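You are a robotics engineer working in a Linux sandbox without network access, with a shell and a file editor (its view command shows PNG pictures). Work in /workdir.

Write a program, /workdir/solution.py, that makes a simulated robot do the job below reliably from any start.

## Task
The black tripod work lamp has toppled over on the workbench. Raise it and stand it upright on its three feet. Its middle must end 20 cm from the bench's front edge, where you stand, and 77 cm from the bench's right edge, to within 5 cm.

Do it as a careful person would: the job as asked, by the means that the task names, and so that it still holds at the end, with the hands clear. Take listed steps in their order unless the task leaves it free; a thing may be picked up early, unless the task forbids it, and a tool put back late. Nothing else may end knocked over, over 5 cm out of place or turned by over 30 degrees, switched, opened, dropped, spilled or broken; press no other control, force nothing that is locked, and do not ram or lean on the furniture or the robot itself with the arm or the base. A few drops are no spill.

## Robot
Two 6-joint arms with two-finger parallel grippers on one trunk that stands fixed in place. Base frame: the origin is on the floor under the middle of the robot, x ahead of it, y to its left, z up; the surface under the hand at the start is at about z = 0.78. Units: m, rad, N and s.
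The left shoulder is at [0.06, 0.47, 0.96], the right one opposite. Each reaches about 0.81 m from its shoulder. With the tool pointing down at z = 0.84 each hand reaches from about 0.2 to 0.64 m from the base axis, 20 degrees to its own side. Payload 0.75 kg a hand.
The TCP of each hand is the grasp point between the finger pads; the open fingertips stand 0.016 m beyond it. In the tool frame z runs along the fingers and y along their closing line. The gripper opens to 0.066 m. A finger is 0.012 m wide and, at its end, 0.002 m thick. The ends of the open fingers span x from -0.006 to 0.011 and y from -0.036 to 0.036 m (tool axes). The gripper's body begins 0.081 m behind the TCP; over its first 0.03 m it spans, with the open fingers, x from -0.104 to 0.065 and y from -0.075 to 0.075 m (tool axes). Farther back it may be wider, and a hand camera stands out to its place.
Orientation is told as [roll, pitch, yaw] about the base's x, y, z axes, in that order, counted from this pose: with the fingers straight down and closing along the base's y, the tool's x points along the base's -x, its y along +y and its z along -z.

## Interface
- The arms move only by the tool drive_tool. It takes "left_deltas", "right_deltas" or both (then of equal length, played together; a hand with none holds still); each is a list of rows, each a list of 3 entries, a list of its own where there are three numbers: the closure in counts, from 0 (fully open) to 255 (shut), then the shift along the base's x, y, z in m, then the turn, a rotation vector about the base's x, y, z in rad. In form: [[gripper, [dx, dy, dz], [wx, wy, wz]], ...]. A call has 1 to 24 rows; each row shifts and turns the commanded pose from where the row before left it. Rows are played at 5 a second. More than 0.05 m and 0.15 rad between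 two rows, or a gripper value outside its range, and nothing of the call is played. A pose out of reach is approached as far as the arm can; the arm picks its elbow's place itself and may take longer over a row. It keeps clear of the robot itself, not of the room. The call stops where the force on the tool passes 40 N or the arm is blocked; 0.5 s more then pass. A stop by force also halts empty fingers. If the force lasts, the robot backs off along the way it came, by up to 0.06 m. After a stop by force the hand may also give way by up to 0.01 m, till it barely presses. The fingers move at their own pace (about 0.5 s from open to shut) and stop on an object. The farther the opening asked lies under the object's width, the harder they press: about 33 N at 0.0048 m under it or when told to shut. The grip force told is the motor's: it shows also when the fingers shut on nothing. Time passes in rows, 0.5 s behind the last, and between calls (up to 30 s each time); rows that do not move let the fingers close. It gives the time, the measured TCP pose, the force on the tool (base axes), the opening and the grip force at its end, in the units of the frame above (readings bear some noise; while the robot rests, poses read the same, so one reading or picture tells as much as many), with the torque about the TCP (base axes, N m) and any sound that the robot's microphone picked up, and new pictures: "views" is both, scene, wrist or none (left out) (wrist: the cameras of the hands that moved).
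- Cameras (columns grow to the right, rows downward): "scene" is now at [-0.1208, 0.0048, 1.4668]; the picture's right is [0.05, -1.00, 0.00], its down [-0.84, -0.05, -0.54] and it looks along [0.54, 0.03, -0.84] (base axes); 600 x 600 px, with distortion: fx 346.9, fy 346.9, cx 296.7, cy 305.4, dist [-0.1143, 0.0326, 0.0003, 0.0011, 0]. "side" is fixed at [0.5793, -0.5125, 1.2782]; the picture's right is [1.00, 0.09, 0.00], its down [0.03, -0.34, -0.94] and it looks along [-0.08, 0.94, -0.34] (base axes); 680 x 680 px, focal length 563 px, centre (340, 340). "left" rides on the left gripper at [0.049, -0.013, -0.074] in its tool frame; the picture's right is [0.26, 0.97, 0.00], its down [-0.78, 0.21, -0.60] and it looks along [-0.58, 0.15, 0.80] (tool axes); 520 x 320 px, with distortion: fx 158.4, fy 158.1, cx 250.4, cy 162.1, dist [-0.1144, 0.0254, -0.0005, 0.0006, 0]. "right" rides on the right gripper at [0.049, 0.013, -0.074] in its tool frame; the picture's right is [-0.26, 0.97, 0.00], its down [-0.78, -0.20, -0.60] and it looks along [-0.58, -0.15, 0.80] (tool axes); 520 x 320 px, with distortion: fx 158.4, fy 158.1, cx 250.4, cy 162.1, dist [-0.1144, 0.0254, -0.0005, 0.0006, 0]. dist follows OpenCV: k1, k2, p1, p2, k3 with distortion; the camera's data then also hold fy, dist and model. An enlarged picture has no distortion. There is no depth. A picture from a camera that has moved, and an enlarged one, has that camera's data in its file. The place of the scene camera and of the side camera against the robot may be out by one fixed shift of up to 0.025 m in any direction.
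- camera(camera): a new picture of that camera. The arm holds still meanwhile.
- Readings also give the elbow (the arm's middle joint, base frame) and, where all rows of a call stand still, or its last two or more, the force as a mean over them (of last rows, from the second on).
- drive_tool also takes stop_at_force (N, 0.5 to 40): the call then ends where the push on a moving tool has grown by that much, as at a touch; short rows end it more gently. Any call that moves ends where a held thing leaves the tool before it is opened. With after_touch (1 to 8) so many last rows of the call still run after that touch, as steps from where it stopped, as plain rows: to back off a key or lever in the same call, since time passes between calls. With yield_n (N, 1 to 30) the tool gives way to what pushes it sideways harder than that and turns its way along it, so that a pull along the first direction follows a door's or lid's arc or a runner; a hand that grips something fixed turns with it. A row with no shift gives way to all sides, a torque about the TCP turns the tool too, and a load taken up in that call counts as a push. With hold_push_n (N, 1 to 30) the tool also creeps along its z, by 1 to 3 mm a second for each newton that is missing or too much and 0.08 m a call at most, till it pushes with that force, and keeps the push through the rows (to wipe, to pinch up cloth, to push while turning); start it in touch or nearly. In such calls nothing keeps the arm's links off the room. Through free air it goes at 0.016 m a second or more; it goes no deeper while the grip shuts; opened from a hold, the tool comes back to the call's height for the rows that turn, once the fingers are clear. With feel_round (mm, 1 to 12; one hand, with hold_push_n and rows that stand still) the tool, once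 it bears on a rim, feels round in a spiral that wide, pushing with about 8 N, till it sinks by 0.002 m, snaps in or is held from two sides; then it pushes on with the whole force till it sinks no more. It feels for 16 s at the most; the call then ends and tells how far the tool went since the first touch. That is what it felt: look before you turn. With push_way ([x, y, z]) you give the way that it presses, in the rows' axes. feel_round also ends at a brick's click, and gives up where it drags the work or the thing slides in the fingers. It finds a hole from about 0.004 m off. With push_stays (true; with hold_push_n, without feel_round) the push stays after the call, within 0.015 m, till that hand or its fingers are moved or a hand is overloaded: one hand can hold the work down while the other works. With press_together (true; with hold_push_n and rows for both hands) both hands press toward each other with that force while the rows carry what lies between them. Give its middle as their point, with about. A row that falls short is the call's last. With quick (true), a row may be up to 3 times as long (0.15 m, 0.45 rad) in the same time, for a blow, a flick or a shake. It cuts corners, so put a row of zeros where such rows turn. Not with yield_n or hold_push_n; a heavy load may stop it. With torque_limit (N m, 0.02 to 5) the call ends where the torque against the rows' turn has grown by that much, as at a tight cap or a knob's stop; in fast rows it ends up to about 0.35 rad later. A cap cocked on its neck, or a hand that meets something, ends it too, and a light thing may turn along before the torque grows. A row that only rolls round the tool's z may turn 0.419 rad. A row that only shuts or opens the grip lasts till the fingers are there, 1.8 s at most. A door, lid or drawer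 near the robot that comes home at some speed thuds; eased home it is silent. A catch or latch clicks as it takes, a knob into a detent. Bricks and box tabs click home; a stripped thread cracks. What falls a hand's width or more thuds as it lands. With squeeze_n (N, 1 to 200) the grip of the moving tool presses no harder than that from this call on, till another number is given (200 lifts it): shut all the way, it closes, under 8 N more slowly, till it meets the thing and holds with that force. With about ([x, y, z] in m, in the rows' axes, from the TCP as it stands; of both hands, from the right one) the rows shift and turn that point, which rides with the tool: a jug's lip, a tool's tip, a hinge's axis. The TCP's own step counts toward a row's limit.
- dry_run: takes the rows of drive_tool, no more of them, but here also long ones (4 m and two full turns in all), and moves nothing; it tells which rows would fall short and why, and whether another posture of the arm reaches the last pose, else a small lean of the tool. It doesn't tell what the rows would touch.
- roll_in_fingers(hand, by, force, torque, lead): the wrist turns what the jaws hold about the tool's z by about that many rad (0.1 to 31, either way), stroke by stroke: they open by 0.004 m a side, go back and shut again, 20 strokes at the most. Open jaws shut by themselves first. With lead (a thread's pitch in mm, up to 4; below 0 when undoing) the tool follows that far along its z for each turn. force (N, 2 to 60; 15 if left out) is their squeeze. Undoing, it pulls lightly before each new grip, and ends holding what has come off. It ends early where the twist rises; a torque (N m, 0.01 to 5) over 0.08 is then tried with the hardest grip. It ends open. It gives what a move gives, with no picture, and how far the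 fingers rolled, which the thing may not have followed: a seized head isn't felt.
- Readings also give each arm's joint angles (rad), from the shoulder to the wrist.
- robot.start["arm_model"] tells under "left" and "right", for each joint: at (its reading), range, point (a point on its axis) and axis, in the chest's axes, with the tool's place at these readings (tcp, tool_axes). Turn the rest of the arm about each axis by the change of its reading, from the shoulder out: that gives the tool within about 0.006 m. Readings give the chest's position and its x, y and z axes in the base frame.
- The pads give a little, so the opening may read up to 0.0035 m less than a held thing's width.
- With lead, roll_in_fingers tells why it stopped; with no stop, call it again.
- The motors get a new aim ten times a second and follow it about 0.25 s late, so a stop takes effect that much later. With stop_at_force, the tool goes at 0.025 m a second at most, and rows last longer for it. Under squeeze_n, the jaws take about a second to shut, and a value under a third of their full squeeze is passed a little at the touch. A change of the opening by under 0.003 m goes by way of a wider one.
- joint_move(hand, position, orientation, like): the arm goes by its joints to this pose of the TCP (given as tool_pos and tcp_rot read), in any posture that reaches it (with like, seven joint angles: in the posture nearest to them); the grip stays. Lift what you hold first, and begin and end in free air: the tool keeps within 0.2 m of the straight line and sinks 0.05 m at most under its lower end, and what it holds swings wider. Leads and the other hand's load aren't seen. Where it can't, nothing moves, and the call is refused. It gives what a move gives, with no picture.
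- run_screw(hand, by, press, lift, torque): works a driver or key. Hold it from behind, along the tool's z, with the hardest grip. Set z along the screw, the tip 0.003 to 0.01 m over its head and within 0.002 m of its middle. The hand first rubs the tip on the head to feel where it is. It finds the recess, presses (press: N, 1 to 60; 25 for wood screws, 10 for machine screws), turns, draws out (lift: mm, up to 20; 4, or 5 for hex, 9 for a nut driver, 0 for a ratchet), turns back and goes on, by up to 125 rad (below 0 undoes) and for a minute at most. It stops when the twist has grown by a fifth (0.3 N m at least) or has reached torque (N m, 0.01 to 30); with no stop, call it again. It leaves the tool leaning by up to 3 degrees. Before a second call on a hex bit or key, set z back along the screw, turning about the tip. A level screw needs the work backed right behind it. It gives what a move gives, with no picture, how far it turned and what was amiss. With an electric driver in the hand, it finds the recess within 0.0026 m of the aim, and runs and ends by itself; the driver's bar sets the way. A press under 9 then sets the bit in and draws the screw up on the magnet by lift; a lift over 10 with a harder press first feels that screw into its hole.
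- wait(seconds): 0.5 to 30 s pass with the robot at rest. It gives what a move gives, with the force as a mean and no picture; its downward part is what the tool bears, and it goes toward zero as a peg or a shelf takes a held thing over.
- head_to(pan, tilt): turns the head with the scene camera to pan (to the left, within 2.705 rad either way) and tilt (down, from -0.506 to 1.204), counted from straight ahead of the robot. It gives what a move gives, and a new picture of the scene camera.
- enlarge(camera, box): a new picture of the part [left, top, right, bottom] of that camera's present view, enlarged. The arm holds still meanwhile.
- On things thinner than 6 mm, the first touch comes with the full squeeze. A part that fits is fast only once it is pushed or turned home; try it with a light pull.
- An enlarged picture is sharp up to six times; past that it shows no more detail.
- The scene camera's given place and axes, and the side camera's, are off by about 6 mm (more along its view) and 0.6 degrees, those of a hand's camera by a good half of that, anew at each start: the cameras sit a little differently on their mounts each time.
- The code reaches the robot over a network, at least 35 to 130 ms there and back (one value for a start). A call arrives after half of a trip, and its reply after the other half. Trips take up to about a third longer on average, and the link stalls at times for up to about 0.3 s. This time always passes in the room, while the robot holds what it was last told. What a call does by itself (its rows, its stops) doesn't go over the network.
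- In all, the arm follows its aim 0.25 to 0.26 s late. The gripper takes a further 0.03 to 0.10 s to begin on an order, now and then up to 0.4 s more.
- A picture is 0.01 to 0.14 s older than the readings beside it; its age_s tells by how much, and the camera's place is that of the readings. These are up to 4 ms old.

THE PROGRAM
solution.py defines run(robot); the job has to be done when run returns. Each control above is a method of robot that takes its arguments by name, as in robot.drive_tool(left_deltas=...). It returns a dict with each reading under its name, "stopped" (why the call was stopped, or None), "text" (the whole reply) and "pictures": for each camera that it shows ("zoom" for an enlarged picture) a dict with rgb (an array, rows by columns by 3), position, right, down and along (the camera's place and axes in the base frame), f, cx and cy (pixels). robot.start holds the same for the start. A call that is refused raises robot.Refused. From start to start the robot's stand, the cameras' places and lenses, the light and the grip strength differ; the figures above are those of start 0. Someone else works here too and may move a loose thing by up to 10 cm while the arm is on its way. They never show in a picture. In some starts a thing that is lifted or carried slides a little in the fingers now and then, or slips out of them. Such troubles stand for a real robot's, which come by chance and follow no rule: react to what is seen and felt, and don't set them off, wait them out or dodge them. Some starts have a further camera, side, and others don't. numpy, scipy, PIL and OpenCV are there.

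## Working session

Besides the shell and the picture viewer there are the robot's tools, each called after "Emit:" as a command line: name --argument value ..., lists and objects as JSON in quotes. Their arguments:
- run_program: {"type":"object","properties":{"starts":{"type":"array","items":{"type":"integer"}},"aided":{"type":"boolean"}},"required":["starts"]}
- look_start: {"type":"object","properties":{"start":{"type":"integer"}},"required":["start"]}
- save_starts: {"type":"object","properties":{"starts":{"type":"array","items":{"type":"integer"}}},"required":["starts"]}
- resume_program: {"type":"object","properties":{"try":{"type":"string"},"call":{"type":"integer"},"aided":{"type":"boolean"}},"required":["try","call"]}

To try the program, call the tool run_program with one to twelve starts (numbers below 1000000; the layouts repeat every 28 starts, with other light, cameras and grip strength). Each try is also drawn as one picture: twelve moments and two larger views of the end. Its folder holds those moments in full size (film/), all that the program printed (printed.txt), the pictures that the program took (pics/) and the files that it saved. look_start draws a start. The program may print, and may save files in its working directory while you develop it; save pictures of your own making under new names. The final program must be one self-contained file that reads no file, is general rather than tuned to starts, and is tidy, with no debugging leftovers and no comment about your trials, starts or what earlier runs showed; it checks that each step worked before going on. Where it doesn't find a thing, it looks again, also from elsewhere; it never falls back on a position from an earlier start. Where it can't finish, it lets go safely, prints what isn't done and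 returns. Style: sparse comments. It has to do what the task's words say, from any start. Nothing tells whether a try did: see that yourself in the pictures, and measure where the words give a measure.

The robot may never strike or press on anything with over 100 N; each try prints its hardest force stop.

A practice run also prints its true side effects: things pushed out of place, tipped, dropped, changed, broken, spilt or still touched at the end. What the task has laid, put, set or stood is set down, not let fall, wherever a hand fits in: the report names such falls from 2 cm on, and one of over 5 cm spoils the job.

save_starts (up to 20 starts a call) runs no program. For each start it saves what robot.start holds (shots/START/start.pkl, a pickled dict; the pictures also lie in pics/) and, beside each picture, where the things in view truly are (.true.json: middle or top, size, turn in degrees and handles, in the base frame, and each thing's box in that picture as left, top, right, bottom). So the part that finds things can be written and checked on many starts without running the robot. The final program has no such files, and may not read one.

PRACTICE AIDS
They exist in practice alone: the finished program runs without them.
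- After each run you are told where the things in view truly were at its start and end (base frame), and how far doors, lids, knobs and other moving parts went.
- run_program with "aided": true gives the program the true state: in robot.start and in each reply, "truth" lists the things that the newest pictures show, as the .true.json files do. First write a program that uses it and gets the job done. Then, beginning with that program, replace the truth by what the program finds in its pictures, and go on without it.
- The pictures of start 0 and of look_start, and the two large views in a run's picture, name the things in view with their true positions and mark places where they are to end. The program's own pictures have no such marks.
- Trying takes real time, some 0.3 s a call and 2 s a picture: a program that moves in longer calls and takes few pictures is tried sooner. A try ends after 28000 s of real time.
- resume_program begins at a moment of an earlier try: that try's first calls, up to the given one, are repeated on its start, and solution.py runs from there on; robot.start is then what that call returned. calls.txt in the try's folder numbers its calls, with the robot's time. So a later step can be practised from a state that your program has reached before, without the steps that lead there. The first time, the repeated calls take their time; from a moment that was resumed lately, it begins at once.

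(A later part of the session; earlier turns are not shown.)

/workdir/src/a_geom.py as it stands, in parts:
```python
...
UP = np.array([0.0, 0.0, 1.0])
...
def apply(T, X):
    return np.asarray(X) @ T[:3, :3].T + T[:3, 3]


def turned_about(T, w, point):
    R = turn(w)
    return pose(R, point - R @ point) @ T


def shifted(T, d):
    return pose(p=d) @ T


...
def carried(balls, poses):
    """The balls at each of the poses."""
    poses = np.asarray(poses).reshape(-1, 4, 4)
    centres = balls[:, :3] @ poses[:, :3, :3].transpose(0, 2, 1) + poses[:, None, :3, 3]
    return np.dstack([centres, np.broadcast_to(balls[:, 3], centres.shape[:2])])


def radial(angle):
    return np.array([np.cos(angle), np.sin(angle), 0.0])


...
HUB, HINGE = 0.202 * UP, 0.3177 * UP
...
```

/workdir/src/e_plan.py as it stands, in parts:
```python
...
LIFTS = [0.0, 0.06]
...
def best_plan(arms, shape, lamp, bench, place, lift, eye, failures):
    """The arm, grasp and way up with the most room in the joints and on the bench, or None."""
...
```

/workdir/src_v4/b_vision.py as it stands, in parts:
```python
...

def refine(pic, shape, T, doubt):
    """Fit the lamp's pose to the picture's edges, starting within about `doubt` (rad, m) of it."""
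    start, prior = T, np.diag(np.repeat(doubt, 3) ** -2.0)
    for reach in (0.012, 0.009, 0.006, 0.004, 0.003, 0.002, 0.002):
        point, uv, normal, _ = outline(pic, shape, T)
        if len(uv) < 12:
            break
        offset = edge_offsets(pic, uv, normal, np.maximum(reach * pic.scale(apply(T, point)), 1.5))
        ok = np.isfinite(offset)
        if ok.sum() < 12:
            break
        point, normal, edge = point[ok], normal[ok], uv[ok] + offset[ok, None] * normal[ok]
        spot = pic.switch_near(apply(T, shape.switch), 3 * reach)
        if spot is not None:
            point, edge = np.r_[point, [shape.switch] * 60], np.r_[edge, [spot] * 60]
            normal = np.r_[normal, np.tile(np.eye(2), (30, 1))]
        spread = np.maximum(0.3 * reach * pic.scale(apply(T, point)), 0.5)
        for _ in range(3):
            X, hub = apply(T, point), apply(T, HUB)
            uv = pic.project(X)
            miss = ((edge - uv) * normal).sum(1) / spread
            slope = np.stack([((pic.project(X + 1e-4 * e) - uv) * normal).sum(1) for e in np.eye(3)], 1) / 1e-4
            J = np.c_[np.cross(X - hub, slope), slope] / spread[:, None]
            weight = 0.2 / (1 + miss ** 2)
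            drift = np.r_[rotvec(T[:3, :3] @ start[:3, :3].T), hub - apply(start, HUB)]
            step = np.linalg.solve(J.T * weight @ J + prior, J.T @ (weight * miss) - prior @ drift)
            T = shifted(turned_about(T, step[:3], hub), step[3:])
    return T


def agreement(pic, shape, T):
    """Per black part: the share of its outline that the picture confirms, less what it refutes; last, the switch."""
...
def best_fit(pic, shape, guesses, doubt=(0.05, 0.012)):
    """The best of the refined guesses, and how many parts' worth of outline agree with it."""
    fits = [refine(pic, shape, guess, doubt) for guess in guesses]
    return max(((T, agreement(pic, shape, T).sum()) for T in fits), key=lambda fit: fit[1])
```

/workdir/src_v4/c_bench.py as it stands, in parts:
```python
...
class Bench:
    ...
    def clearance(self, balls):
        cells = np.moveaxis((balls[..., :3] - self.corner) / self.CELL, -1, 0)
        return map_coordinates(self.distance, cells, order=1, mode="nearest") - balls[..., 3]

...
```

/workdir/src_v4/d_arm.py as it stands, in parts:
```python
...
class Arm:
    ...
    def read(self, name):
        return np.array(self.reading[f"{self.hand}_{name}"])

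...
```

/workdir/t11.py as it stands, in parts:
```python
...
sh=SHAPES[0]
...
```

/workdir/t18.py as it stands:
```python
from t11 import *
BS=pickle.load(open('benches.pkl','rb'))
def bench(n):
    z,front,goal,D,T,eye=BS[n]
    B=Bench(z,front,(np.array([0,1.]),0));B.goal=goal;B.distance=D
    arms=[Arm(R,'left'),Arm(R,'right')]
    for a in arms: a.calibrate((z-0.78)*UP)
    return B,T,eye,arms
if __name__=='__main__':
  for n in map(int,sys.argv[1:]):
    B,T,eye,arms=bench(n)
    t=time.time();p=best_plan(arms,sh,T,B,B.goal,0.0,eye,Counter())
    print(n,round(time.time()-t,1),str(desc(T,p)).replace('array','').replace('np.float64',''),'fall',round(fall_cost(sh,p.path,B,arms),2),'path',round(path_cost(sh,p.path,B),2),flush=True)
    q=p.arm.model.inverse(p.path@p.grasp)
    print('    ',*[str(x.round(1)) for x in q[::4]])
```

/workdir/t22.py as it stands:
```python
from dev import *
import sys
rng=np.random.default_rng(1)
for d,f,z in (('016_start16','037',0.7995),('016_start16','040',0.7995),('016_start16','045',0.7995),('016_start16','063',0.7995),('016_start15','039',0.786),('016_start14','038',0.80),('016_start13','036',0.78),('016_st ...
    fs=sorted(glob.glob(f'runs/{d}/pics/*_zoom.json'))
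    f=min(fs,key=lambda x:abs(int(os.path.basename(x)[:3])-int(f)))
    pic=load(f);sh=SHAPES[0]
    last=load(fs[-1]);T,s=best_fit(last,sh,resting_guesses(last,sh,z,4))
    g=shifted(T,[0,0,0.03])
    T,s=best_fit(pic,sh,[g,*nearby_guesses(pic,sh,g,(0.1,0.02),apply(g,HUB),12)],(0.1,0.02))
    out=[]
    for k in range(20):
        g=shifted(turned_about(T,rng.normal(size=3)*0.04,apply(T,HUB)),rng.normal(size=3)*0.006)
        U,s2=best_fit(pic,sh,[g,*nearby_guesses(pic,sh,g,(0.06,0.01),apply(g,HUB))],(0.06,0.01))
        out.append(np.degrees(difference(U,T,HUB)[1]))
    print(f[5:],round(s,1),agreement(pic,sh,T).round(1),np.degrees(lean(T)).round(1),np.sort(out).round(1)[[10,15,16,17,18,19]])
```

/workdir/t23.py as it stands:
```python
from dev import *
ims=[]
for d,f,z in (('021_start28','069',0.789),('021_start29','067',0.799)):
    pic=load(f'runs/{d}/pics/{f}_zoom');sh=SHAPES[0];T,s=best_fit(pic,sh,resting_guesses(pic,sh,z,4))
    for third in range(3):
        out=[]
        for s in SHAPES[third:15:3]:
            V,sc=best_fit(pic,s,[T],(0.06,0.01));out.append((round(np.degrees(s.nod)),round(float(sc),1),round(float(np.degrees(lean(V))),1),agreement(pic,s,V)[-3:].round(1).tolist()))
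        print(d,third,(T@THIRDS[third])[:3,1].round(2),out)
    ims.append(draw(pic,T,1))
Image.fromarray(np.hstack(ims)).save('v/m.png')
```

View /workdir/v/m.png

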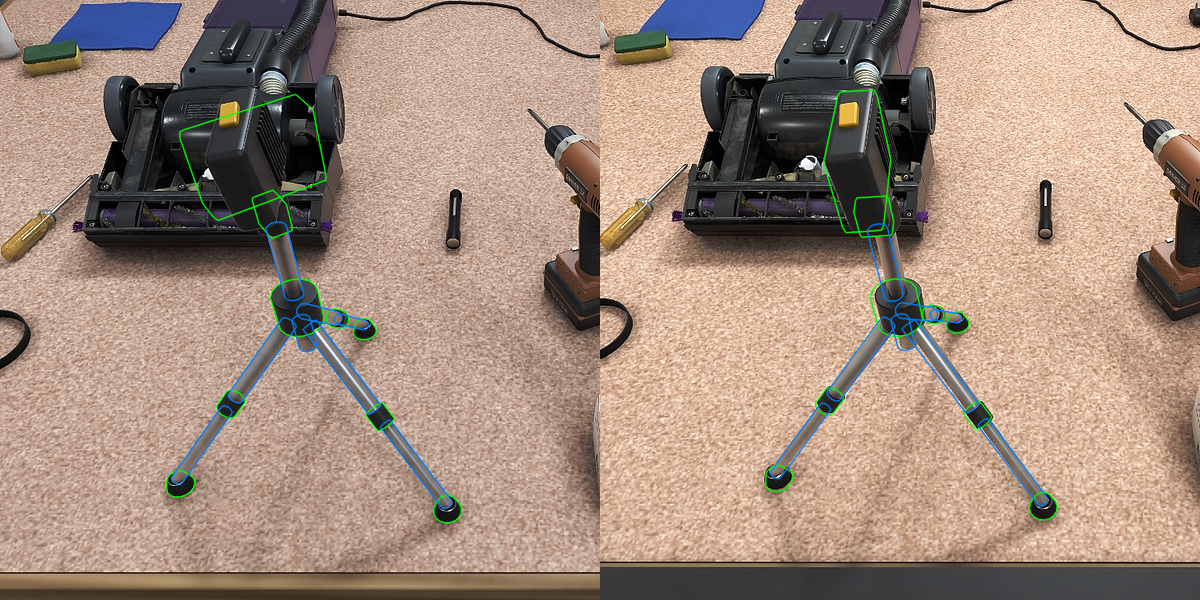

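```bash
cd /workdir && python3 - <<'E'
p='src/b_vision.py'; s=open(p).read()
s=s.replace("def refine(pic, shape, T, doubt):","def refine(pic, shape, T, doubt, switch=True):")
s=s.replace("        if spot is not None:\n            point, edge","        if switch and spot is not None:\n            point, edge")
s=s.replace('''    fits = [refine(pic, shape, guess, doubt) for guess in guesses]
    return max(((T, agreement(pic, shape, T).sum()) for T in fits), key=lambda fit: fit[1])
''','''    def rated(T):
        return T, agreement(pic, shape, T).sum()

    best = max((rated(refine(pic, shape, guess, doubt)) for guess in guesses), key=lambda fit: fit[1])
    # The switch misleads if the head has been tipped since it was last seen.
    legs = rated(refine(pic, shape, best[0], doubt, switch=False))
    return legs if legs[1] > best[1] + 0.5 else best
''')
open(p,'w').write(s)
E
python3 t23.py | cut -c1-200; (python3 t22.py 0 > o1.txt 2>&1 & python3 t22.py 1 > o2.txt 2>&1; wait; cat o1.txt o2.txt)
```

```text
021_start28 0 [ 0.81  0.58 -0.01] [(0, 6.6, 0.6, [0.0, 0.0, 0.0]), (5, 6.5, 0.6, [0.0, 0.1, 0.0]), (10, 6.6, 0.6, [0.0, 0.1, 0.0]), (15, 6.8, 0.6, [0.0, 0.1, 0.0]), (20, 6.8, 0.6, [0.0, 0.1, 0.0])]
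021_start28 1 [-0.91  0.41  0.01] [(0, 6.6, 0.6, [0.0, -0.0, 0.0]), (5, 6.7, 0.6, [0.0, 0.1, 0.0]), (10, 6.6, 0.6, [0.1, 0.0, 0.0]), (15, 6.6, 0.6, [0.1, 0.0, 0.0]), (20, 6.8, 0.6, [0.0, 0.1, 0.0])]
021_start28 2 [ 0.1  -0.99  0.  ] [(0, 6.6, 0.6, [0.0, 0.0, 0.0]), (5, 7.4, 0.6, [0.0, 0.1, 0.8]), (10, 6.9, 0.6, [0.2, 0.1, 0.8]), (15, 6.6, 0.6, [0.0, 0.0, 0.0]), (20, 6.6, 0.6, [0.0, 0.1, 0.0])]
021_start29 0 [ 0.09 -1.   -0.  ] [(0, 6.3, 0.2, [0.1, -0.1, 0.0]), (5, 7.2, 0.3, [0.1, 0.1, 0.8]), (10, 6.4, 0.3, [0.1, 0.0, 0.0]), (15, 6.5, 0.2, [0.1, 0.1, 0.0]), (20, 6.4, 0.2, [0.1, 0.0, 0.0])]
021_start29 1 [0.82 0.57 0.  ] [(0, 6.4, 0.3, [0.0, 0.1, 0.0]), (5, 6.4, 0.3, [0.0, 0.1, 0.0]), (10, 6.4, 0.2, [0.0, 0.1, 0.0]), (15, 6.3, 0.2, [0.0, -0.0, 0.0]), (20, 6.3, 0.3, [0.0, 0.0, 0.0])]
021_start29 2 [-0.91  0.42  0.  ] [(0, 6.2, 0.2, [0.0, -0.0, 0.0]), (5, 6.2, 0.2, [0.0, -0.0, 0.0]), (10, 6.3, 0.2, [0.0, 0.0, 0.0]), (15, 6.3, 0.2, [0.0, 0.1, 0.0]), (20, 6.3, 0.2, [0.0, -0.1, 0.0])]
016_start16/pics/037_zoom.json 3.3 [1.  0.  1.  0.  0.  0.  0.2 0.1 0.2 0.8] 0.1 [0.  0.  0.1 0.1 0.1 0.1]
016_start16/pics/045_zoom.json 3.6 [1.  0.4 0.5 0.1 0.1 0.  0.5 0.1 0.1 0.8] 8.7 [0.  0.  0.  0.1 0.1 0.1]
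016_start15/pics/039_zoom.json 3.6 [1.  0.  1.  0.  0.  0.1 0.1 0.2 0.4 0.8] 0.7 [0.  0.  0.1 0.1 0.1 0.1]
016_start13/pics/036_zoom.json 3.8 [1.  0.2 0.5 0.  0.  0.3 0.3 0.6 0.1 0.8] 2.9 [0.  0.  0.  0.1 0.1 0.1]
016_start16/pics/040_zoom.json 3.1 [1.  0.  1.  0.  0.  0.  0.2 0.  0.1 0.8] 0.5 [0.1 0.1 0.1 0.1 0.1 0.1]
016_start16/pics/063_zoom.json 3.5 [1.  0.1 1.  0.  0.  0.  0.3 0.2 0.1 0.8] 2.9 [0.1 0.2 0.2 0.2 0.2 0.2]
016_start14/pics/037_zoom.json 2.9 [ 1.   0.   1.   0.   0.  -0.3  0.   0.1  0.4  0.8] 0.8 [0.  0.  0.  0.  0.1 0.2]
016_start13/pics/038_zoom.json 3.4 [1.  0.1 0.5 0.  0.  0.4 0.4 0.1 0.1 0.8] 0.1 [0.  0.  0.  0.1 0.1 6.1]
```

```bash
cd /workdir && cat > t24.py <<'E'
from t18 import *
for n in map(int,sys.argv[1:]):
    B,T0,eye,arms=bench(n)
    hub=apply(T0,HUB)
    for a in range(0,360,45):
        row=[]
        for yaw in (-25,0,25):
            T=shifted(turned_about(T0,np.radians(yaw)*UP,hub),0.1*radial(np.radians(a)))
            room=B.clearance(carried(sh.balls,T)).min()
            p=None;k=0
            here=apply(T,HUB)[:2]
            for k,(place,lift) in enumerate(product([B.goal]+[(here+B.goal)/2+0.06*radial(x)[:2] for x in np.arange(4)*np.pi/2],LIFTS)):
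                p=best_plan(arms,sh,T,B,place,lift,eye,Counter())
                if p: break
            row.append(f"room {room:.2f} "+(f"k{k} {p.name[0][0]}{p.name[1]} c{best_plan.least:.1f}" if p else 'NONE'))
        print(n,a,row,flush=True)
E
(timeout 560 python3 t24.py 12 20 > o1.txt 2>&1 & timeout 560 python3 t24.py 19 > o2.txt 2>&1; wait; cat o1.txt o2.txt)
```

```text
12 0 ['room -0.02 k0 l50 c4.2', 'room -0.02 k0 l2 c2.9', 'room 0.04 k0 l147 c1.7']
12 45 ['room -0.02 k0 l0 c3.1', 'room 0.01 k0 l57 c1.6', 'room 0.02 k0 l58 c1.7']
12 90 ['room 0.02 k0 l2 c1.8', 'room 0.03 k0 l57 c1.2', 'room 0.02 k0 l59 c1.8']
12 135 ['room 0.09 k0 l58 c2.2', 'room 0.06 k0 l58 c1.3', 'room 0.07 k0 l147 c1.6']
12 180 ['room 0.12 k1 l58 c2.3', 'room 0.13 k0 l58 c1.9', 'room 0.14 k0 l147 c1.6']
12 225 ['room 0.08 k0 l57 c2.0', 'room 0.08 k0 l58 c1.4', 'room 0.11 k0 l103 c1.2']
12 270 ['room 0.01 k0 l56 c1.9', 'room 0.03 k0 l57 c1.5', 'room 0.06 k0 l103 c1.2']
12 315 ['room -0.02 k0 l2 c4.2', 'room 0.01 k0 l56 c1.8', 'room -0.00 k0 l2 c1.9']
20 0 ['room -0.02 k0 l49 c4.2', 'room -0.02 k0 l56 c2.8', 'room 0.04 k0 l101 c1.7']
20 45 ['room -0.02 k0 l0 c3.2', 'room 0.01 k0 l57 c1.5', 'room 0.01 k0 l147 c1.7']
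20 90 ['room 0.02 k0 l2 c2.0', 'room 0.06 k0 l57 c1.2', 'room 0.02 k0 l147 c1.6']
20 135 ['room 0.09 k0 l58 c2.4', 'room 0.06 k0 l58 c1.3', 'room 0.08 k0 l147 c1.5']
20 180 ['room 0.12 k1 l57 c2.6', 'room 0.14 k0 l146 c1.8', 'room 0.15 k0 l105 c1.4']
20 225 ['room 0.09 k0 l57 c1.9', 'room 0.08 k0 l146 c1.3', 'room 0.11 k0 l105 c1.1']
20 270 ['room 0.02 k0 l56 c1.7', 'room 0.03 k0 l146 c1.5', 'room 0.05 k0 l103 c1.1']
20 315 ['room -0.02 k0 l2 c4.1', 'room 0.01 k0 l146 c1.9', 'room -0.01 k0 l103 c1.8']
19 0 ['room -0.02 k0 l49 c3.5', 'room -0.02 k0 l146 c2.7', 'room 0.04 k0 l101 c1.8']
19 45 ['room -0.02 k0 l0 c2.8', 'room 0.01 k0 l146 c1.8', 'room 0.00 k0 l145 c1.8']
19 90 ['room 0.02 k0 l52 c1.7', 'room 0.04 k0 l57 c1.5', 'room 0.01 k0 l147 c1.9']
19 135 ['room 0.08 k0 l58 c2.4', 'room 0.05 k0 l57 c1.7', 'room 0.07 k0 l147 c1.5']
19 180 ['room 0.12 k1 l57 c2.7', 'room 0.12 k0 l146 c1.7', 'room 0.14 k0 l103 c1.4']
19 225 ['room 0.09 k0 l57 c1.8', 'room 0.07 k0 l146 c1.3', 'room 0.11 k0 l103 c1.0']
19 270 ['room 0.02 k0 l56 c1.6', 'room 0.02 k0 l146 c1.4', 'room 0.06 k0 l103 c1.1']
19 315 ['room -0.02 k0 l56 c3.6', 'room 0.01 k0 l146 c1.5', 'room -0.01 k0 l101 c1.8']
```

```bash
cd /workdir && cat src/*.py > solution.py
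```

```text
(no output)
```

Emit:
run_program --starts '[40,41,42,43,44,45,46,47,48,49,50,51]'

```text
start 40: the program ran to its end; ended at 98 s after 48 calls; force stops 0; side effects: none; picture: runs/022_start40/film.png
truly, at the start (base frame, m): tripod work lamp middle [0.575, 0.244, 0.856], turned 1.0 degrees; bench front edge top [0.38, 0.25, 0.78], turned -90.0 degrees; box of nitrile gloves middle [0.38, -0.23, 0.813], turned -90.0 degrees; work lamp head middle [0.601, 0.446, 0.83], turned to -0.0 degrees (shut 0.0, open 50.0); brown cordless drill middle [0.636, -0.136, 0.916], turned 25.0 degrees; drill clutch ring middle [0.702, -0.106, 0.978], turned to 60.0 degrees (shut 0.0, open 120.0)
truly, at the end (base frame, m): tripod work lamp middle [0.455, 0.165, 0.943], turned -95.0 degrees; bench front edge top [0.38, 0.25, 0.78], turned -90.0 degrees; yellow lamp switch middle [0.423, 0.18, 1.182], turned to -12.0 degrees (shut -12.0, open 12.0); work lamp head middle [0.424, 0.18, 1.145], turned to 0.3 degrees (shut 0.0, open 50.0)
truly, parts that move: work lamp head turns from 0 (shut) to 50 (open) degrees: -0 at the start, -0 to 0.3 on the way, 0.3 at the end; drill clutch ring turns from 0 (shut) to 120 (open) degrees: 60 at the start, 60 to 60 on the way, 60 at the end; worn bristle barrel turns from 0 (shut) to 360 (open) degrees: -0 at the start, -0 to -0 on the way, -0 at the end; white height cam turns from 0 (shut) to 180 (open) degrees: 0 at the start, 0 to 0 on the way, 0 at the end; east vacuum wheel turns from 0 (shut) to 360 (open) degrees: 0 at the start, 0 to 0 on the way, 0 at the end; drill trigger slides from 0 (shut) to 8 (open) mm: -0 at the start, -0 to -0 on the way, -0 at the end; drill chuck turns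 from 0 (shut) to 360 (open) degrees: 0 at the start, 0 to 0 on the way, 0 at the end; yellow lamp switch turns from -12 (shut) to 12 (open) degrees: -12 at the start, -12 to -12 on the way, -12 at the end
Done: the lamp stands 0.2 cm from its place.

start 41: the program ran to its end; ended at 107 s after 51 calls; force stops 0; side effects: none; picture: runs/022_start41/film.png
truly, at the start (base frame, m): tripod work lamp middle [0.525, 0.194, 0.856], turned 1.0 degrees; bench front edge top [0.33, 0.2, 0.78], turned -90.0 degrees; work lamp head middle [0.552, 0.396, 0.83], turned to -0.0 degrees (shut 0.0, open 50.0); yellow lamp switch middle [0.562, 0.432, 0.825], turned to -12.0 degrees (shut -12.0, open 12.0); box of nitrile gloves middle [0.33, -0.28, 0.813], turned -90.0 degrees; brown cordless drill middle [0.586, -0.186, 0.916], turned 25.0 degrees; yellow direction slider middle [0.609, -0.176, 0.951], slid to 0.0 (shut -0.005, open 0.005); drill trigger middle [0.623, -0.17, 0.934], slid to -0.0 (shut 0.0, open 0.008); drill clutch ring middle [0.652, -0.156, 0.978], turned to 60.0 degrees (shut 0.0, open 120.0); drill chuck middle [0.681, -0.142, 0.978], turned to 0.0 degrees (shut 0.0, open 360.0); worn bristle barrel middle [0.736, 0.341, 0.82], turned to -0.0 degrees (shut 0.0, open 360.0); brown-band battery middle [0.605, -0.178, 0.811], turned 25.0 degrees; new belt middle [0.525, 0.6, 0.786]
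truly, at the end (base frame, m): tripod work lamp middle [0.387, 0.114, 0.943], turned -116.0 degrees; bench front edge top [0.33, 0.2, 0.78], turned -90.0 degrees; yellow lamp switch middle [0.363, 0.139, 1.182], turned to -12.0 degrees (shut -12.0, open 12.0); work lamp head middle [0.363, 0.139, 1.145], turned to 0.3 degrees (shut 0.0, open 50.0); box of nitrile gloves middle [0.33, -0.28, 0.813], turned -90.0 degrees; new belt middle [0.525, 0.6, 0.786]
truly, parts that move: work lamp head turns from 0 (shut) to 50 (open) degrees: -0 at the start, -0 to 0.3 on the way, 0.3 at the end; yellow lamp switch turns from -12 (shut) to 12 (open) degrees: -12 at the start, -12 to -12 on the way, -12 at the end; yellow direction slider slides from -5 (shut) to 5 (open) mm: 0 at the start, 0 to 0 on the way, 0 at the end; drill trigger slides from 0 (shut) to 8 (open) mm: -0 at the start, -0 to -0 on the way, -0 at the end; drill clutch ring turns from 0 (shut) to 120 (open) degrees: 60 at the start, 60 to 60 on the way, 60 at the end; drill chuck turns from 0 (shut) to 360 (open) degrees: 0 at the start, 0 to 0 on the way, 0 at the end; worn bristle barrel turns from 0 (shut) to 360 (open) degrees: -0 at the start, -0 to -0 on the way, -0 at the end; white height cam turns from 0 (shut) to 180 (open) degrees: 0 at the start, 0 to 0 on the way, 0 at the end
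Done: the lamp stands 0.5 cm from its place.

start 42: the program ran to its end; ended at 101 s after 53 calls; force stops 0; side effects: none; picture: runs/022_start42/film.png
truly, at the start (base frame, m): tripod work lamp middle [0.575, 0.194, 0.856], turned 1.0 degrees; bench front edge top [0.38, 0.2, 0.78], turned -90.0 degrees; box of nitrile gloves middle [0.38, -0.28, 0.813], turned -90.0 degrees; work lamp head middle [0.601, 0.396, 0.83], turned to -0.0 degrees (shut 0.0, open 50.0); brown cordless drill middle [0.636, -0.186, 0.916], turned 25.0 degrees; yellow direction slider middle [0.659, -0.176, 0.951], slid to 0.0 (shut -0.005, open 0.005); yellow lamp switch middle [0.612, 0.432, 0.825], turned to -12.0 degrees (shut -12.0, open 12.0); drill trigger middle [0.673, -0.169, 0.934], slid to -0.0 (shut 0.0, open 0.008); drill clutch ring middle [0.702, -0.156, 0.978], turned to 60.0 degrees (shut 0.0, open 120.0)
truly, at the end (base frame, m): tripod work lamp middle [0.453, 0.111, 0.943], turned -107.0 degrees; bench front edge top [0.38, 0.2, 0.78], turned -90.0 degrees; yellow lamp switch middle [0.425, 0.132, 1.182], turned to -12.0 degrees (shut -12.0, open 12.0); work lamp head middle [0.426, 0.132, 1.145], turned to 0.2 degrees (shut 0.0, open 50.0); box of nitrile gloves middle [0.38, -0.28, 0.813], turned -90.0 degrees
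truly, parts that move: work lamp head turns from 0 (shut) to 50 (open) degrees: -0 at the start, -0 to 0.2 on the way, 0.2 at the end; yellow direction slider slides from -5 (shut) to 5 (open) mm: 0 at the start, 0 to 0 on the way, 0 at the end; yellow lamp switch turns from -12 (shut) to 12 (open) degrees: -12 at the start, -12 to -12 on the way, -12 at the end; drill trigger slides from 0 (shut) to 8 (open) mm: -0 at the start, -0 to -0 on the way, -0 at the end; drill clutch ring turns from 0 (shut) to 120 (open) degrees: 60 at the start, 60 to 60 on the way, 60 at the end; worn bristle barrel turns from 0 (shut) to 360 (open) degrees: -0 at the start, -0 to -0 on the way, -0 at the end; white height cam turns from 0 (shut) to 180 (open) degrees: 0 at the start, 0 to 0 on the way, 0 at the end; east vacuum wheel turns from 0 (shut) to 360 (open) degrees: 0 at the start, 0 to 0 on the way, 0 at the end
Done: the lamp stands 0.4 cm from its place.

start 43: the program ran to its end; ended at 94 s after 49 calls; force stops 0; side effects: none; picture: runs/022_start43/film.png
truly, at the start (base frame, m): tripod work lamp middle [0.575, 0.244, 0.856], turned 1.0 degrees; bench front edge top [0.38, 0.25, 0.78], turned -90.0 degrees; box of nitrile gloves middle [0.38, -0.23, 0.813], turned -90.0 degrees; spare screw middle [0.634, -0.46, 0.787], turned 43.0 degrees; spare screw middle [0.639, -0.436, 0.787], turned -23.0 degrees; spare screw middle [0.641, -0.413, 0.787], turned -89.0 degrees; red screw tray middle [0.65, -0.44, 0.79], turned -96.0 degrees; work lamp head middle [0.601, 0.446, 0.83], turned to -0.0 degrees (shut 0.0, open 50.0); spare screw middle [0.665, -0.445, 0.787], turned 178.0 degrees; spare screw middle [0.66, -0.417, 0.787], turned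 111.0 degrees; brown cordless drill middle [0.636, -0.136, 0.916], turned 25.0 degrees; yellow direction slider middle [0.659, -0.126, 0.951], slid to 0.0 (shut -0.005, open 0.005)
truly, at the end (base frame, m): tripod work lamp middle [0.455, 0.167, 0.943], turned -95.0 degrees; bench front edge top [0.38, 0.25, 0.78], turned -90.0 degrees; yellow lamp switch middle [0.424, 0.182, 1.182], turned to -12.0 degrees (shut -12.0, open 12.0); work lamp head middle [0.424, 0.182, 1.145], turned to 0.3 degrees (shut 0.0, open 50.0); box of nitrile gloves middle [0.38, -0.23, 0.813], turned -90.0 degrees
truly, parts that move: work lamp head turns from 0 (shut) to 50 (open) degrees: -0 at the start, -0 to 0.3 on the way, 0.3 at the end; yellow direction slider slides from -5 (shut) to 5 (open) mm: 0 at the start, 0 to 0 on the way, 0 at the end; worn bristle barrel turns from 0 (shut) to 360 (open) degrees: -0 at the start, -0 to -0 on the way, -0 at the end; white height cam turns from 0 (shut) to 180 (open) degrees: 0 at the start, 0 to 0 on the way, 0 at the end; east vacuum wheel turns from 0 (shut) to 360 (open) degrees: 0 at the start, 0 to 0 on the way, 0 at the end; drill trigger slides from 0 (shut) to 8 (open) mm: -0 at the start, -0 to -0 on the way, -0 at the end; drill chuck turns from 0 (shut) to 360 (open) degrees: 0 at the start, 0 to 0 on the way, 0 at the end; drill clutch ring turns from 0 (shut) to 120 (open) degrees: 60 at the start, 60 to 60 on the way, 60 at the end
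Done: the lamp stands 0.3 cm from its place.

start 44: the program ran to its end; ended at 100 s after 49 calls; force stops 0; side effects: none; picture: runs/022_start44/film.png
truly, at the start (base frame, m): tripod work lamp middle [0.525, 0.194, 0.856], turned 1.0 degrees; bench front edge top [0.33, 0.2, 0.78], turned -90.0 degrees; box of nitrile gloves middle [0.33, -0.28, 0.813], turned -90.0 degrees; brown cordless drill middle [0.586, -0.186, 0.916], turned 25.0 degrees; yellow direction slider middle [0.609, -0.176, 0.951], slid to 0.0 (shut -0.005, open 0.005); drill trigger middle [0.623, -0.169, 0.934], slid to -0.0 (shut 0.0, open 0.008); work lamp head middle [0.551, 0.396, 0.83], turned to -0.0 degrees (shut 0.0, open 50.0); drill clutch ring middle [0.652, -0.156, 0.978], turned to 60.0 degrees (shut 0.0, open 120.0); yellow lamp switch middle [0.562, 0.432, 0.825], turned to -12.0 degrees (shut -12.0, open 12.0); drill chuck middle [0.681, -0.142, 0.978], turned to 0.0 degrees (shut 0.0, open 360.0); brown-band battery middle [0.605, -0.177, 0.811], turned 25.0 degrees
truly, at the end (base frame, m): tripod work lamp middle [0.392, 0.118, 0.943], turned -115.0 degrees; bench front edge top [0.33, 0.2, 0.78], turned -90.0 degrees; yellow lamp switch middle [0.368, 0.142, 1.182], turned to -12.0 degrees (shut -12.0, open 12.0); work lamp head middle [0.368, 0.142, 1.145], turned to 0.2 degrees (shut 0.0, open 50.0); box of nitrile gloves middle [0.33, -0.28, 0.813], turned -90.0 degrees; new belt middle [0.525, 0.6, 0.786]
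truly, parts that move: yellow direction slider slides from -5 (shut) to 5 (open) mm: 0 at the start, 0 to 0 on the way, 0 at the end; drill trigger slides from 0 (shut) to 8 (open) mm: -0 at the start, -0 to -0 on the way, -0 at the end; work lamp head turns from 0 (shut) to 50 (open) degrees: -0 at the start, -0 to 0.2 on the way, 0.2 at the end; drill clutch ring turns from 0 (shut) to 120 (open) degrees: 60 at the start, 60 to 60 on the way, 60 at the end; yellow lamp switch turns from -12 (shut) to 12 (open) degrees: -12 at the start, -12 to -12 on the way, -12 at the end; drill chuck turns from 0 (shut) to 360 (open) degrees: 0 at the start, 0 to 0 on the way, 0 at the end; worn bristle barrel turns from 0 (shut) to 360 (open) degrees: -0 at the start, -0 to -0 on the way, -0 at the end; white height cam turns from 0 (shut) to 180 (open) degrees: 0 at the start, 0 to 0 on the way, 0 at the end
Done: the lamp stands 0.3 cm from its place.

start 45: the program ran to its end; ended at 101 s after 49 calls; force stops 0; side effects: none; picture: runs/022_start45/film.png
truly, at the start (base frame, m): tripod work lamp middle [0.575, 0.194, 0.856], turned 1.0 degrees; bench front edge top [0.38, 0.2, 0.78], turned -90.0 degrees; box of nitrile gloves middle [0.38, -0.28, 0.813], turned -90.0 degrees; work lamp head middle [0.602, 0.396, 0.83], turned to -0.0 degrees (shut 0.0, open 50.0); yellow lamp switch middle [0.612, 0.431, 0.825], turned to -12.0 degrees (shut -12.0, open 12.0); brown cordless drill middle [0.636, -0.186, 0.916], turned 25.0 degrees; yellow direction slider middle [0.659, -0.176, 0.951], slid to 0.0 (shut -0.005, open 0.005); drill trigger middle [0.673, -0.17, 0.934], slid to -0.0 (shut 0.0, open 0.008); drill clutch ring middle [0.702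, -0.156, 0.978], turned to 60.0 degrees (shut 0.0, open 120.0)
truly, at the end (base frame, m): tripod work lamp middle [0.455, 0.118, 0.943], turned -95.0 degrees; bench front edge top [0.38, 0.2, 0.78], turned -90.0 degrees; yellow lamp switch middle [0.424, 0.132, 1.182], turned to -12.0 degrees (shut -12.0, open 12.0); work lamp head middle [0.424, 0.132, 1.145], turned to 0.3 degrees (shut 0.0, open 50.0); box of nitrile gloves middle [0.38, -0.28, 0.813], turned -90.0 degrees
truly, parts that move: work lamp head turns from 0 (shut) to 50 (open) degrees: -0 at the start, -0 to 0.3 on the way, 0.3 at the end; yellow lamp switch turns from -12 (shut) to 12 (open) degrees: -12 at the start, -12 to -12 on the way, -12 at the end; yellow direction slider slides from -5 (shut) to 5 (open) mm: 0 at the start, 0 to 0 on the way, 0 at the end; drill trigger slides from 0 (shut) to 8 (open) mm: -0 at the start, -0 to -0 on the way, -0 at the end; drill clutch ring turns from 0 (shut) to 120 (open) degrees: 60 at the start, 60 to 60 on the way, 60 at the end; worn bristle barrel turns from 0 (shut) to 360 (open) degrees: -0 at the start, -0 to -0 on the way, -0 at the end; white height cam turns from 0 (shut) to 180 (open) degrees: 0 at the start, 0 to 0 on the way, 0 at the end; east vacuum wheel turns from 0 (shut) to 360 (open) degrees: 0 at the start, 0 to 0 on the way, 0 at the end
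Done: the lamp stands 0.3 cm from its place.

start 46: the program ran to its end; ended at 95 s after 49 calls; force stops 0; side effects: none; picture: runs/022_start46/film.png
truly, at the start (base frame, m): tripod work lamp middle [0.575, 0.244, 0.856], turned 1.0 degrees; bench front edge top [0.38, 0.25, 0.78], turned -90.0 degrees; box of nitrile gloves middle [0.38, -0.23, 0.813], turned -90.0 degrees; spare screw middle [0.634, -0.46, 0.787], turned 43.0 degrees; spare screw middle [0.639, -0.436, 0.787], turned -23.0 degrees; spare screw middle [0.641, -0.413, 0.787], turned -89.0 degrees; red screw tray middle [0.65, -0.44, 0.79], turned -96.0 degrees; work lamp head middle [0.601, 0.446, 0.83], turned to -0.0 degrees (shut 0.0, open 50.0); brown cordless drill middle [0.636, -0.136, 0.916], turned 25.0 degrees; yellow direction slider middle [0.659, -0.126, 0.951], slid to 0.0 (shut -0.005, open 0.005)
truly, at the end (base frame, m): tripod work lamp middle [0.453, 0.161, 0.943], turned -94.0 degrees; bench front edge top [0.38, 0.25, 0.78], turned -90.0 degrees; work lamp head middle [0.421, 0.175, 1.145], turned to 0.3 degrees (shut 0.0, open 50.0); yellow lamp switch middle [0.421, 0.175, 1.182], turned to -12.0 degrees (shut -12.0, open 12.0); box of nitrile gloves middle [0.38, -0.23, 0.813], turned -90.0 degrees
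truly, parts that move: work lamp head turns from 0 (shut) to 50 (open) degrees: -0 at the start, -0 to 0.3 on the way, 0.3 at the end; yellow direction slider slides from -5 (shut) to 5 (open) mm: 0 at the start, 0 to 0 on the way, 0 at the end; worn bristle barrel turns from 0 (shut) to 360 (open) degrees: -0 at the start, -0 to -0 on the way, -0 at the end; white height cam turns from 0 (shut) to 180 (open) degrees: 0 at the start, 0 to 0 on the way, 0 at the end; east vacuum wheel turns from 0 (shut) to 360 (open) degrees: 0 at the start, 0 to 0 on the way, 0 at the end; drill trigger slides from 0 (shut) to 8 (open) mm: -0 at the start, -0 to -0 on the way, -0 at the end; drill chuck turns from 0 (shut) to 360 (open) degrees: 0 at the start, 0 to 0 on the way, 0 at the end; drill clutch ring turns from 0 (shut) to 120 (open) degrees: 60 at the start, 60 to 60 on the way, 60 at the end
Done: the lamp stands 0.3 cm from its place.

start 47: the program ran to its end; ended at 104 s after 51 calls; force stops 0; side effects: none; picture: runs/022_start47/film.png
truly, at the start (base frame, m): tripod work lamp middle [0.525, 0.194, 0.856], turned 1.0 degrees; bench front edge top [0.33, 0.2, 0.78], turned -90.0 degrees; box of nitrile gloves middle [0.33, -0.28, 0.813], turned -90.0 degrees; brown cordless drill middle [0.586, -0.186, 0.916], turned 25.0 degrees; yellow direction slider middle [0.609, -0.176, 0.951], slid to 0.0 (shut -0.005, open 0.005); drill trigger middle [0.623, -0.169, 0.934], slid to -0.0 (shut 0.0, open 0.008); drill clutch ring middle [0.652, -0.156, 0.978], turned to 60.0 degrees (shut 0.0, open 120.0); drill chuck middle [0.681, -0.142, 0.978], turned to 0.0 degrees (shut 0.0, open 360.0); brown-band battery middle [0.605, -0.177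, 0.811], turned 25.0 degrees; work lamp head middle [0.551, 0.396, 0.83], turned to -0.0 degrees (shut 0.0, open 50.0)
truly, at the end (base frame, m): tripod work lamp middle [0.391, 0.119, 0.943], turned -116.0 degrees; bench front edge top [0.33, 0.2, 0.78], turned -90.0 degrees; yellow lamp switch middle [0.367, 0.144, 1.182], turned to -12.0 degrees (shut -12.0, open 12.0); work lamp head middle [0.367, 0.144, 1.145], turned to 0.2 degrees (shut 0.0, open 50.0); box of nitrile gloves middle [0.33, -0.28, 0.813], turned -90.0 degrees; new belt middle [0.525, 0.6, 0.786]
truly, parts that move: yellow direction slider slides from -5 (shut) to 5 (open) mm: 0 at the start, 0 to 0 on the way, 0 at the end; drill trigger slides from 0 (shut) to 8 (open) mm: -0 at the start, -0 to -0 on the way, -0 at the end; drill clutch ring turns from 0 (shut) to 120 (open) degrees: 60 at the start, 60 to 60 on the way, 60 at the end; drill chuck turns from 0 (shut) to 360 (open) degrees: 0 at the start, 0 to 0 on the way, 0 at the end; work lamp head turns from 0 (shut) to 50 (open) degrees: -0 at the start, -0 to 0.2 on the way, 0.2 at the end; yellow lamp switch turns from -12 (shut) to 12 (open) degrees: -12 at the start, -12 to -12 on the way, -12 at the end; worn bristle barrel turns from 0 (shut) to 360 (open) degrees: -0 at the start, -0 to -0 on the way, -0 at the end; white height cam turns from 0 (shut) to 180 (open) degrees: 0 at the start, 0 to 0 on the way, 0 at the end
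Done: the lamp stands 0.4 cm from its place.

start 48: the program ran to its end; ended at 126 s after 60 calls; force stops 0; side effects: none; picture: runs/022_start48/film.png
truly, at the start (base frame, m): tripod work lamp middle [0.575, 0.194, 0.856], turned 1.0 degrees; bench front edge top [0.38, 0.2, 0.78], turned -90.0 degrees; box of nitrile gloves middle [0.38, -0.28, 0.813], turned -90.0 degrees; brown cordless drill middle [0.636, -0.186, 0.916], turned 25.0 degrees; yellow direction slider middle [0.659, -0.176, 0.951], slid to 0.0 (shut -0.005, open 0.005); drill trigger middle [0.673, -0.169, 0.934], slid to -0.0 (shut 0.0, open 0.008); work lamp head middle [0.601, 0.396, 0.83], turned to -0.0 degrees (shut 0.0, open 50.0)
truly, at the end (base frame, m): tripod work lamp middle [0.45, 0.111, 0.943], turned -116.0 degrees; bench front edge top [0.38, 0.2, 0.78], turned -90.0 degrees; yellow lamp switch middle [0.425, 0.136, 1.182], turned to -12.0 degrees (shut -12.0, open 12.0); work lamp head middle [0.426, 0.136, 1.145], turned to 0.3 degrees (shut 0.0, open 50.0); box of nitrile gloves middle [0.38, -0.28, 0.813], turned -90.0 degrees
truly, parts that move: yellow direction slider slides from -5 (shut) to 5 (open) mm: 0 at the start, 0 to 0 on the way, 0 at the end; drill trigger slides from 0 (shut) to 8 (open) mm: -0 at the start, -0 to -0 on the way, -0 at the end; work lamp head turns from 0 (shut) to 50 (open) degrees: -0 at the start, -0 to 0.3 on the way, 0.3 at the end; yellow lamp switch turns from -12 (shut) to 12 (open) degrees: -12 at the start, -12 to -12 on the way, -12 at the end; worn bristle barrel turns from 0 (shut) to 360 (open) degrees: -0 at the start, -0 to -0 on the way, -0 at the end; white height cam turns from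 0 (shut) to 180 (open) degrees: 0 at the start, 0 to 0 on the way, 0 at the end; drill clutch ring turns from 0 (shut) to 120 (open) degrees: 60 at the start, 60 to 60 on the way, 60 at the end; drill chuck turns from 0 (shut) to 360 (open) degrees: 0 at the start, 0 to 0 on the way, 0 at the end
Trying again: the hand's camera does not show the lamp where it was.
Done: the lamp stands 0.1 cm from its place.

start 49: the program ran to its end; ended at 105 s after 53 calls; force stops 0; side effects: none; picture: runs/022_start49/film.png
truly, at the start (base frame, m): tripod work lamp middle [0.525, 0.194, 0.856], turned 1.0 degrees; bench front edge top [0.33, 0.2, 0.78], turned -90.0 degrees; box of nitrile gloves middle [0.33, -0.28, 0.813], turned -90.0 degrees; brown cordless drill middle [0.586, -0.186, 0.916], turned 25.0 degrees; work lamp head middle [0.551, 0.396, 0.83], turned to -0.0 degrees (shut 0.0, open 50.0); drill clutch ring middle [0.652, -0.156, 0.978], turned to 60.0 degrees (shut 0.0, open 120.0); drill chuck middle [0.681, -0.142, 0.978], turned to 0.0 degrees (shut 0.0, open 360.0); brown-band battery middle [0.605, -0.177, 0.811], turned 25.0 degrees
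truly, at the end (base frame, m): tripod work lamp middle [0.387, 0.109, 0.943], turned -116.0 degrees; bench front edge top [0.33, 0.2, 0.78], turned -90.0 degrees; yellow lamp switch middle [0.363, 0.134, 1.182], turned to -12.0 degrees (shut -12.0, open 12.0); work lamp head middle [0.363, 0.134, 1.145], turned to 0.3 degrees (shut 0.0, open 50.0); box of nitrile gloves middle [0.33, -0.28, 0.813], turned -90.0 degrees; new belt middle [0.525, 0.6, 0.786]
truly, parts that move: work lamp head turns from 0 (shut) to 50 (open) degrees: -0 at the start, -0 to 0.3 on the way, 0.3 at the end; drill clutch ring turns from 0 (shut) to 120 (open) degrees: 60 at the start, 60 to 60 on the way, 60 at the end; drill chuck turns from 0 (shut) to 360 (open) degrees: 0 at the start, 0 to 0 on the way, 0 at the end; worn bristle barrel turns from 0 (shut) to 360 (open) degrees: -0 at the start, -0 to -0 on the way, -0 at the end; white height cam turns from 0 (shut) to 180 (open) degrees: 0 at the start, 0 to 0 on the way, 0 at the end; east vacuum wheel turns from 0 (shut) to 360 (open) degrees: 0 at the start, 0 to 0 on the way, 0 at the end; drill trigger slides from 0 (shut) to 8 (open) mm: -0 at the start, -0 to -0 on the way, -0 at the end; yellow lamp switch turns from -12 (shut) to 12 (open) degrees: -12 at the start, -12 to -12 on the way, -12 at the end
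Done: the lamp stands 0.6 cm from its place.

start 50: the program ran to its end; ended at 99 s after 49 calls; force stops 0; side effects: none; picture: runs/022_start50/film.png
truly, at the start (base frame, m): tripod work lamp middle [0.575, 0.194, 0.856], turned 1.0 degrees; bench front edge top [0.38, 0.2, 0.78], turned -90.0 degrees; work lamp head middle [0.601, 0.396, 0.83], turned to -0.0 degrees (shut 0.0, open 50.0); box of nitrile gloves middle [0.38, -0.28, 0.813], turned -90.0 degrees; yellow lamp switch middle [0.612, 0.432, 0.825], turned to -12.0 degrees (shut -12.0, open 12.0); brown cordless drill middle [0.636, -0.186, 0.916], turned 25.0 degrees; yellow direction slider middle [0.659, -0.176, 0.951], slid to 0.0 (shut -0.005, open 0.005); drill trigger middle [0.673, -0.169, 0.934], slid to -0.0 (shut 0.0, open 0.008); drill clutch ring middle [0.702, -0.156, 0.978], turned to 60.0 degrees (shut 0.0, open 120.0)
truly, at the end (base frame, m): tripod work lamp middle [0.45, 0.112, 0.943], turned -115.0 degrees; bench front edge top [0.38, 0.2, 0.78], turned -90.0 degrees; yellow lamp switch middle [0.425, 0.136, 1.182], turned to -12.0 degrees (shut -12.0, open 12.0); work lamp head middle [0.426, 0.136, 1.145], turned to 0.2 degrees (shut 0.0, open 50.0); box of nitrile gloves middle [0.38, -0.28, 0.813], turned -90.0 degrees
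truly, parts that move: work lamp head turns from 0 (shut) to 50 (open) degrees: -0 at the start, -0 to 0.2 on the way, 0.2 at the end; yellow lamp switch turns from -12 (shut) to 12 (open) degrees: -12 at the start, -12 to -12 on the way, -12 at the end; yellow direction slider slides from -5 (shut) to 5 (open) mm: 0 at the start, 0 to 0 on the way, 0 at the end; drill trigger slides from 0 (shut) to 8 (open) mm: -0 at the start, -0 to -0 on the way, -0 at the end; drill clutch ring turns from 0 (shut) to 120 (open) degrees: 60 at the start, 60 to 60 on the way, 60 at the end; worn bristle barrel turns from 0 (shut) to 360 (open) degrees: -0 at the start, -0 to -0 on the way, -0 at the end; white height cam turns from 0 (shut) to 180 (open) degrees: 0 at the start, 0 to 0 on the way, 0 at the end; drill chuck turns from 0 (shut) to 360 (open) degrees: 0 at the start, 0 to 0 on the way, 0 at the end
Done: the lamp stands 0.2 cm from its place.

start 51: the program ran to its end; ended at 100 s after 49 calls; force stops 0; side effects: none; picture: runs/022_start51/film.png
truly, at the start (base frame, m): tripod work lamp middle [0.575, 0.194, 0.856], turned 1.0 degrees; bench front edge top [0.38, 0.2, 0.78], turned -90.0 degrees; box of nitrile gloves middle [0.38, -0.28, 0.813], turned -90.0 degrees; brown cordless drill middle [0.636, -0.186, 0.916], turned 25.0 degrees; yellow direction slider middle [0.659, -0.176, 0.951], slid to 0.0 (shut -0.005, open 0.005); drill trigger middle [0.673, -0.169, 0.934], slid to -0.0 (shut 0.0, open 0.008); work lamp head middle [0.601, 0.396, 0.83], turned to -0.0 degrees (shut 0.0, open 50.0); drill clutch ring middle [0.702, -0.156, 0.978], turned to 60.0 degrees (shut 0.0, open 120.0); yellow lamp switch middle [0.612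, 0.432, 0.825], turned to -12.0 degrees (shut -12.0, open 12.0)
truly, at the end (base frame, m): tripod work lamp middle [0.449, 0.111, 0.943], turned -115.0 degrees; bench front edge top [0.38, 0.2, 0.78], turned -90.0 degrees; yellow lamp switch middle [0.424, 0.136, 1.182], turned to -12.0 degrees (shut -12.0, open 12.0); work lamp head middle [0.425, 0.135, 1.145], turned to 0.2 degrees (shut 0.0, open 50.0); box of nitrile gloves middle [0.38, -0.28, 0.813], turned -90.0 degrees
truly, parts that move: yellow direction slider slides from -5 (shut) to 5 (open) mm: 0 at the start, 0 to 0 on the way, 0 at the end; drill trigger slides from 0 (shut) to 8 (open) mm: -0 at the start, -0 to -0 on the way, -0 at the end; work lamp head turns from 0 (shut) to 50 (open) degrees: -0 at the start, -0 to 0.2 on the way, 0.2 at the end; drill clutch ring turns from 0 (shut) to 120 (open) degrees: 60 at the start, 60 to 60 on the way, 60 at the end; yellow lamp switch turns from -12 (shut) to 12 (open) degrees: -12 at the start, -12 to -12 on the way, -12 at the end; worn bristle barrel turns from 0 (shut) to 360 (open) degrees: -0 at the start, -0 to -0 on the way, -0 at the end; white height cam turns from 0 (shut) to 180 (open) degrees: 0 at the start, 0 to 0 on the way, 0 at the end; drill chuck turns from 0 (shut) to 360 (open) degrees: 0 at the start, 0 to 0 on the way, 0 at the end
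Done: the lamp stands 0.2 cm from its place.
```

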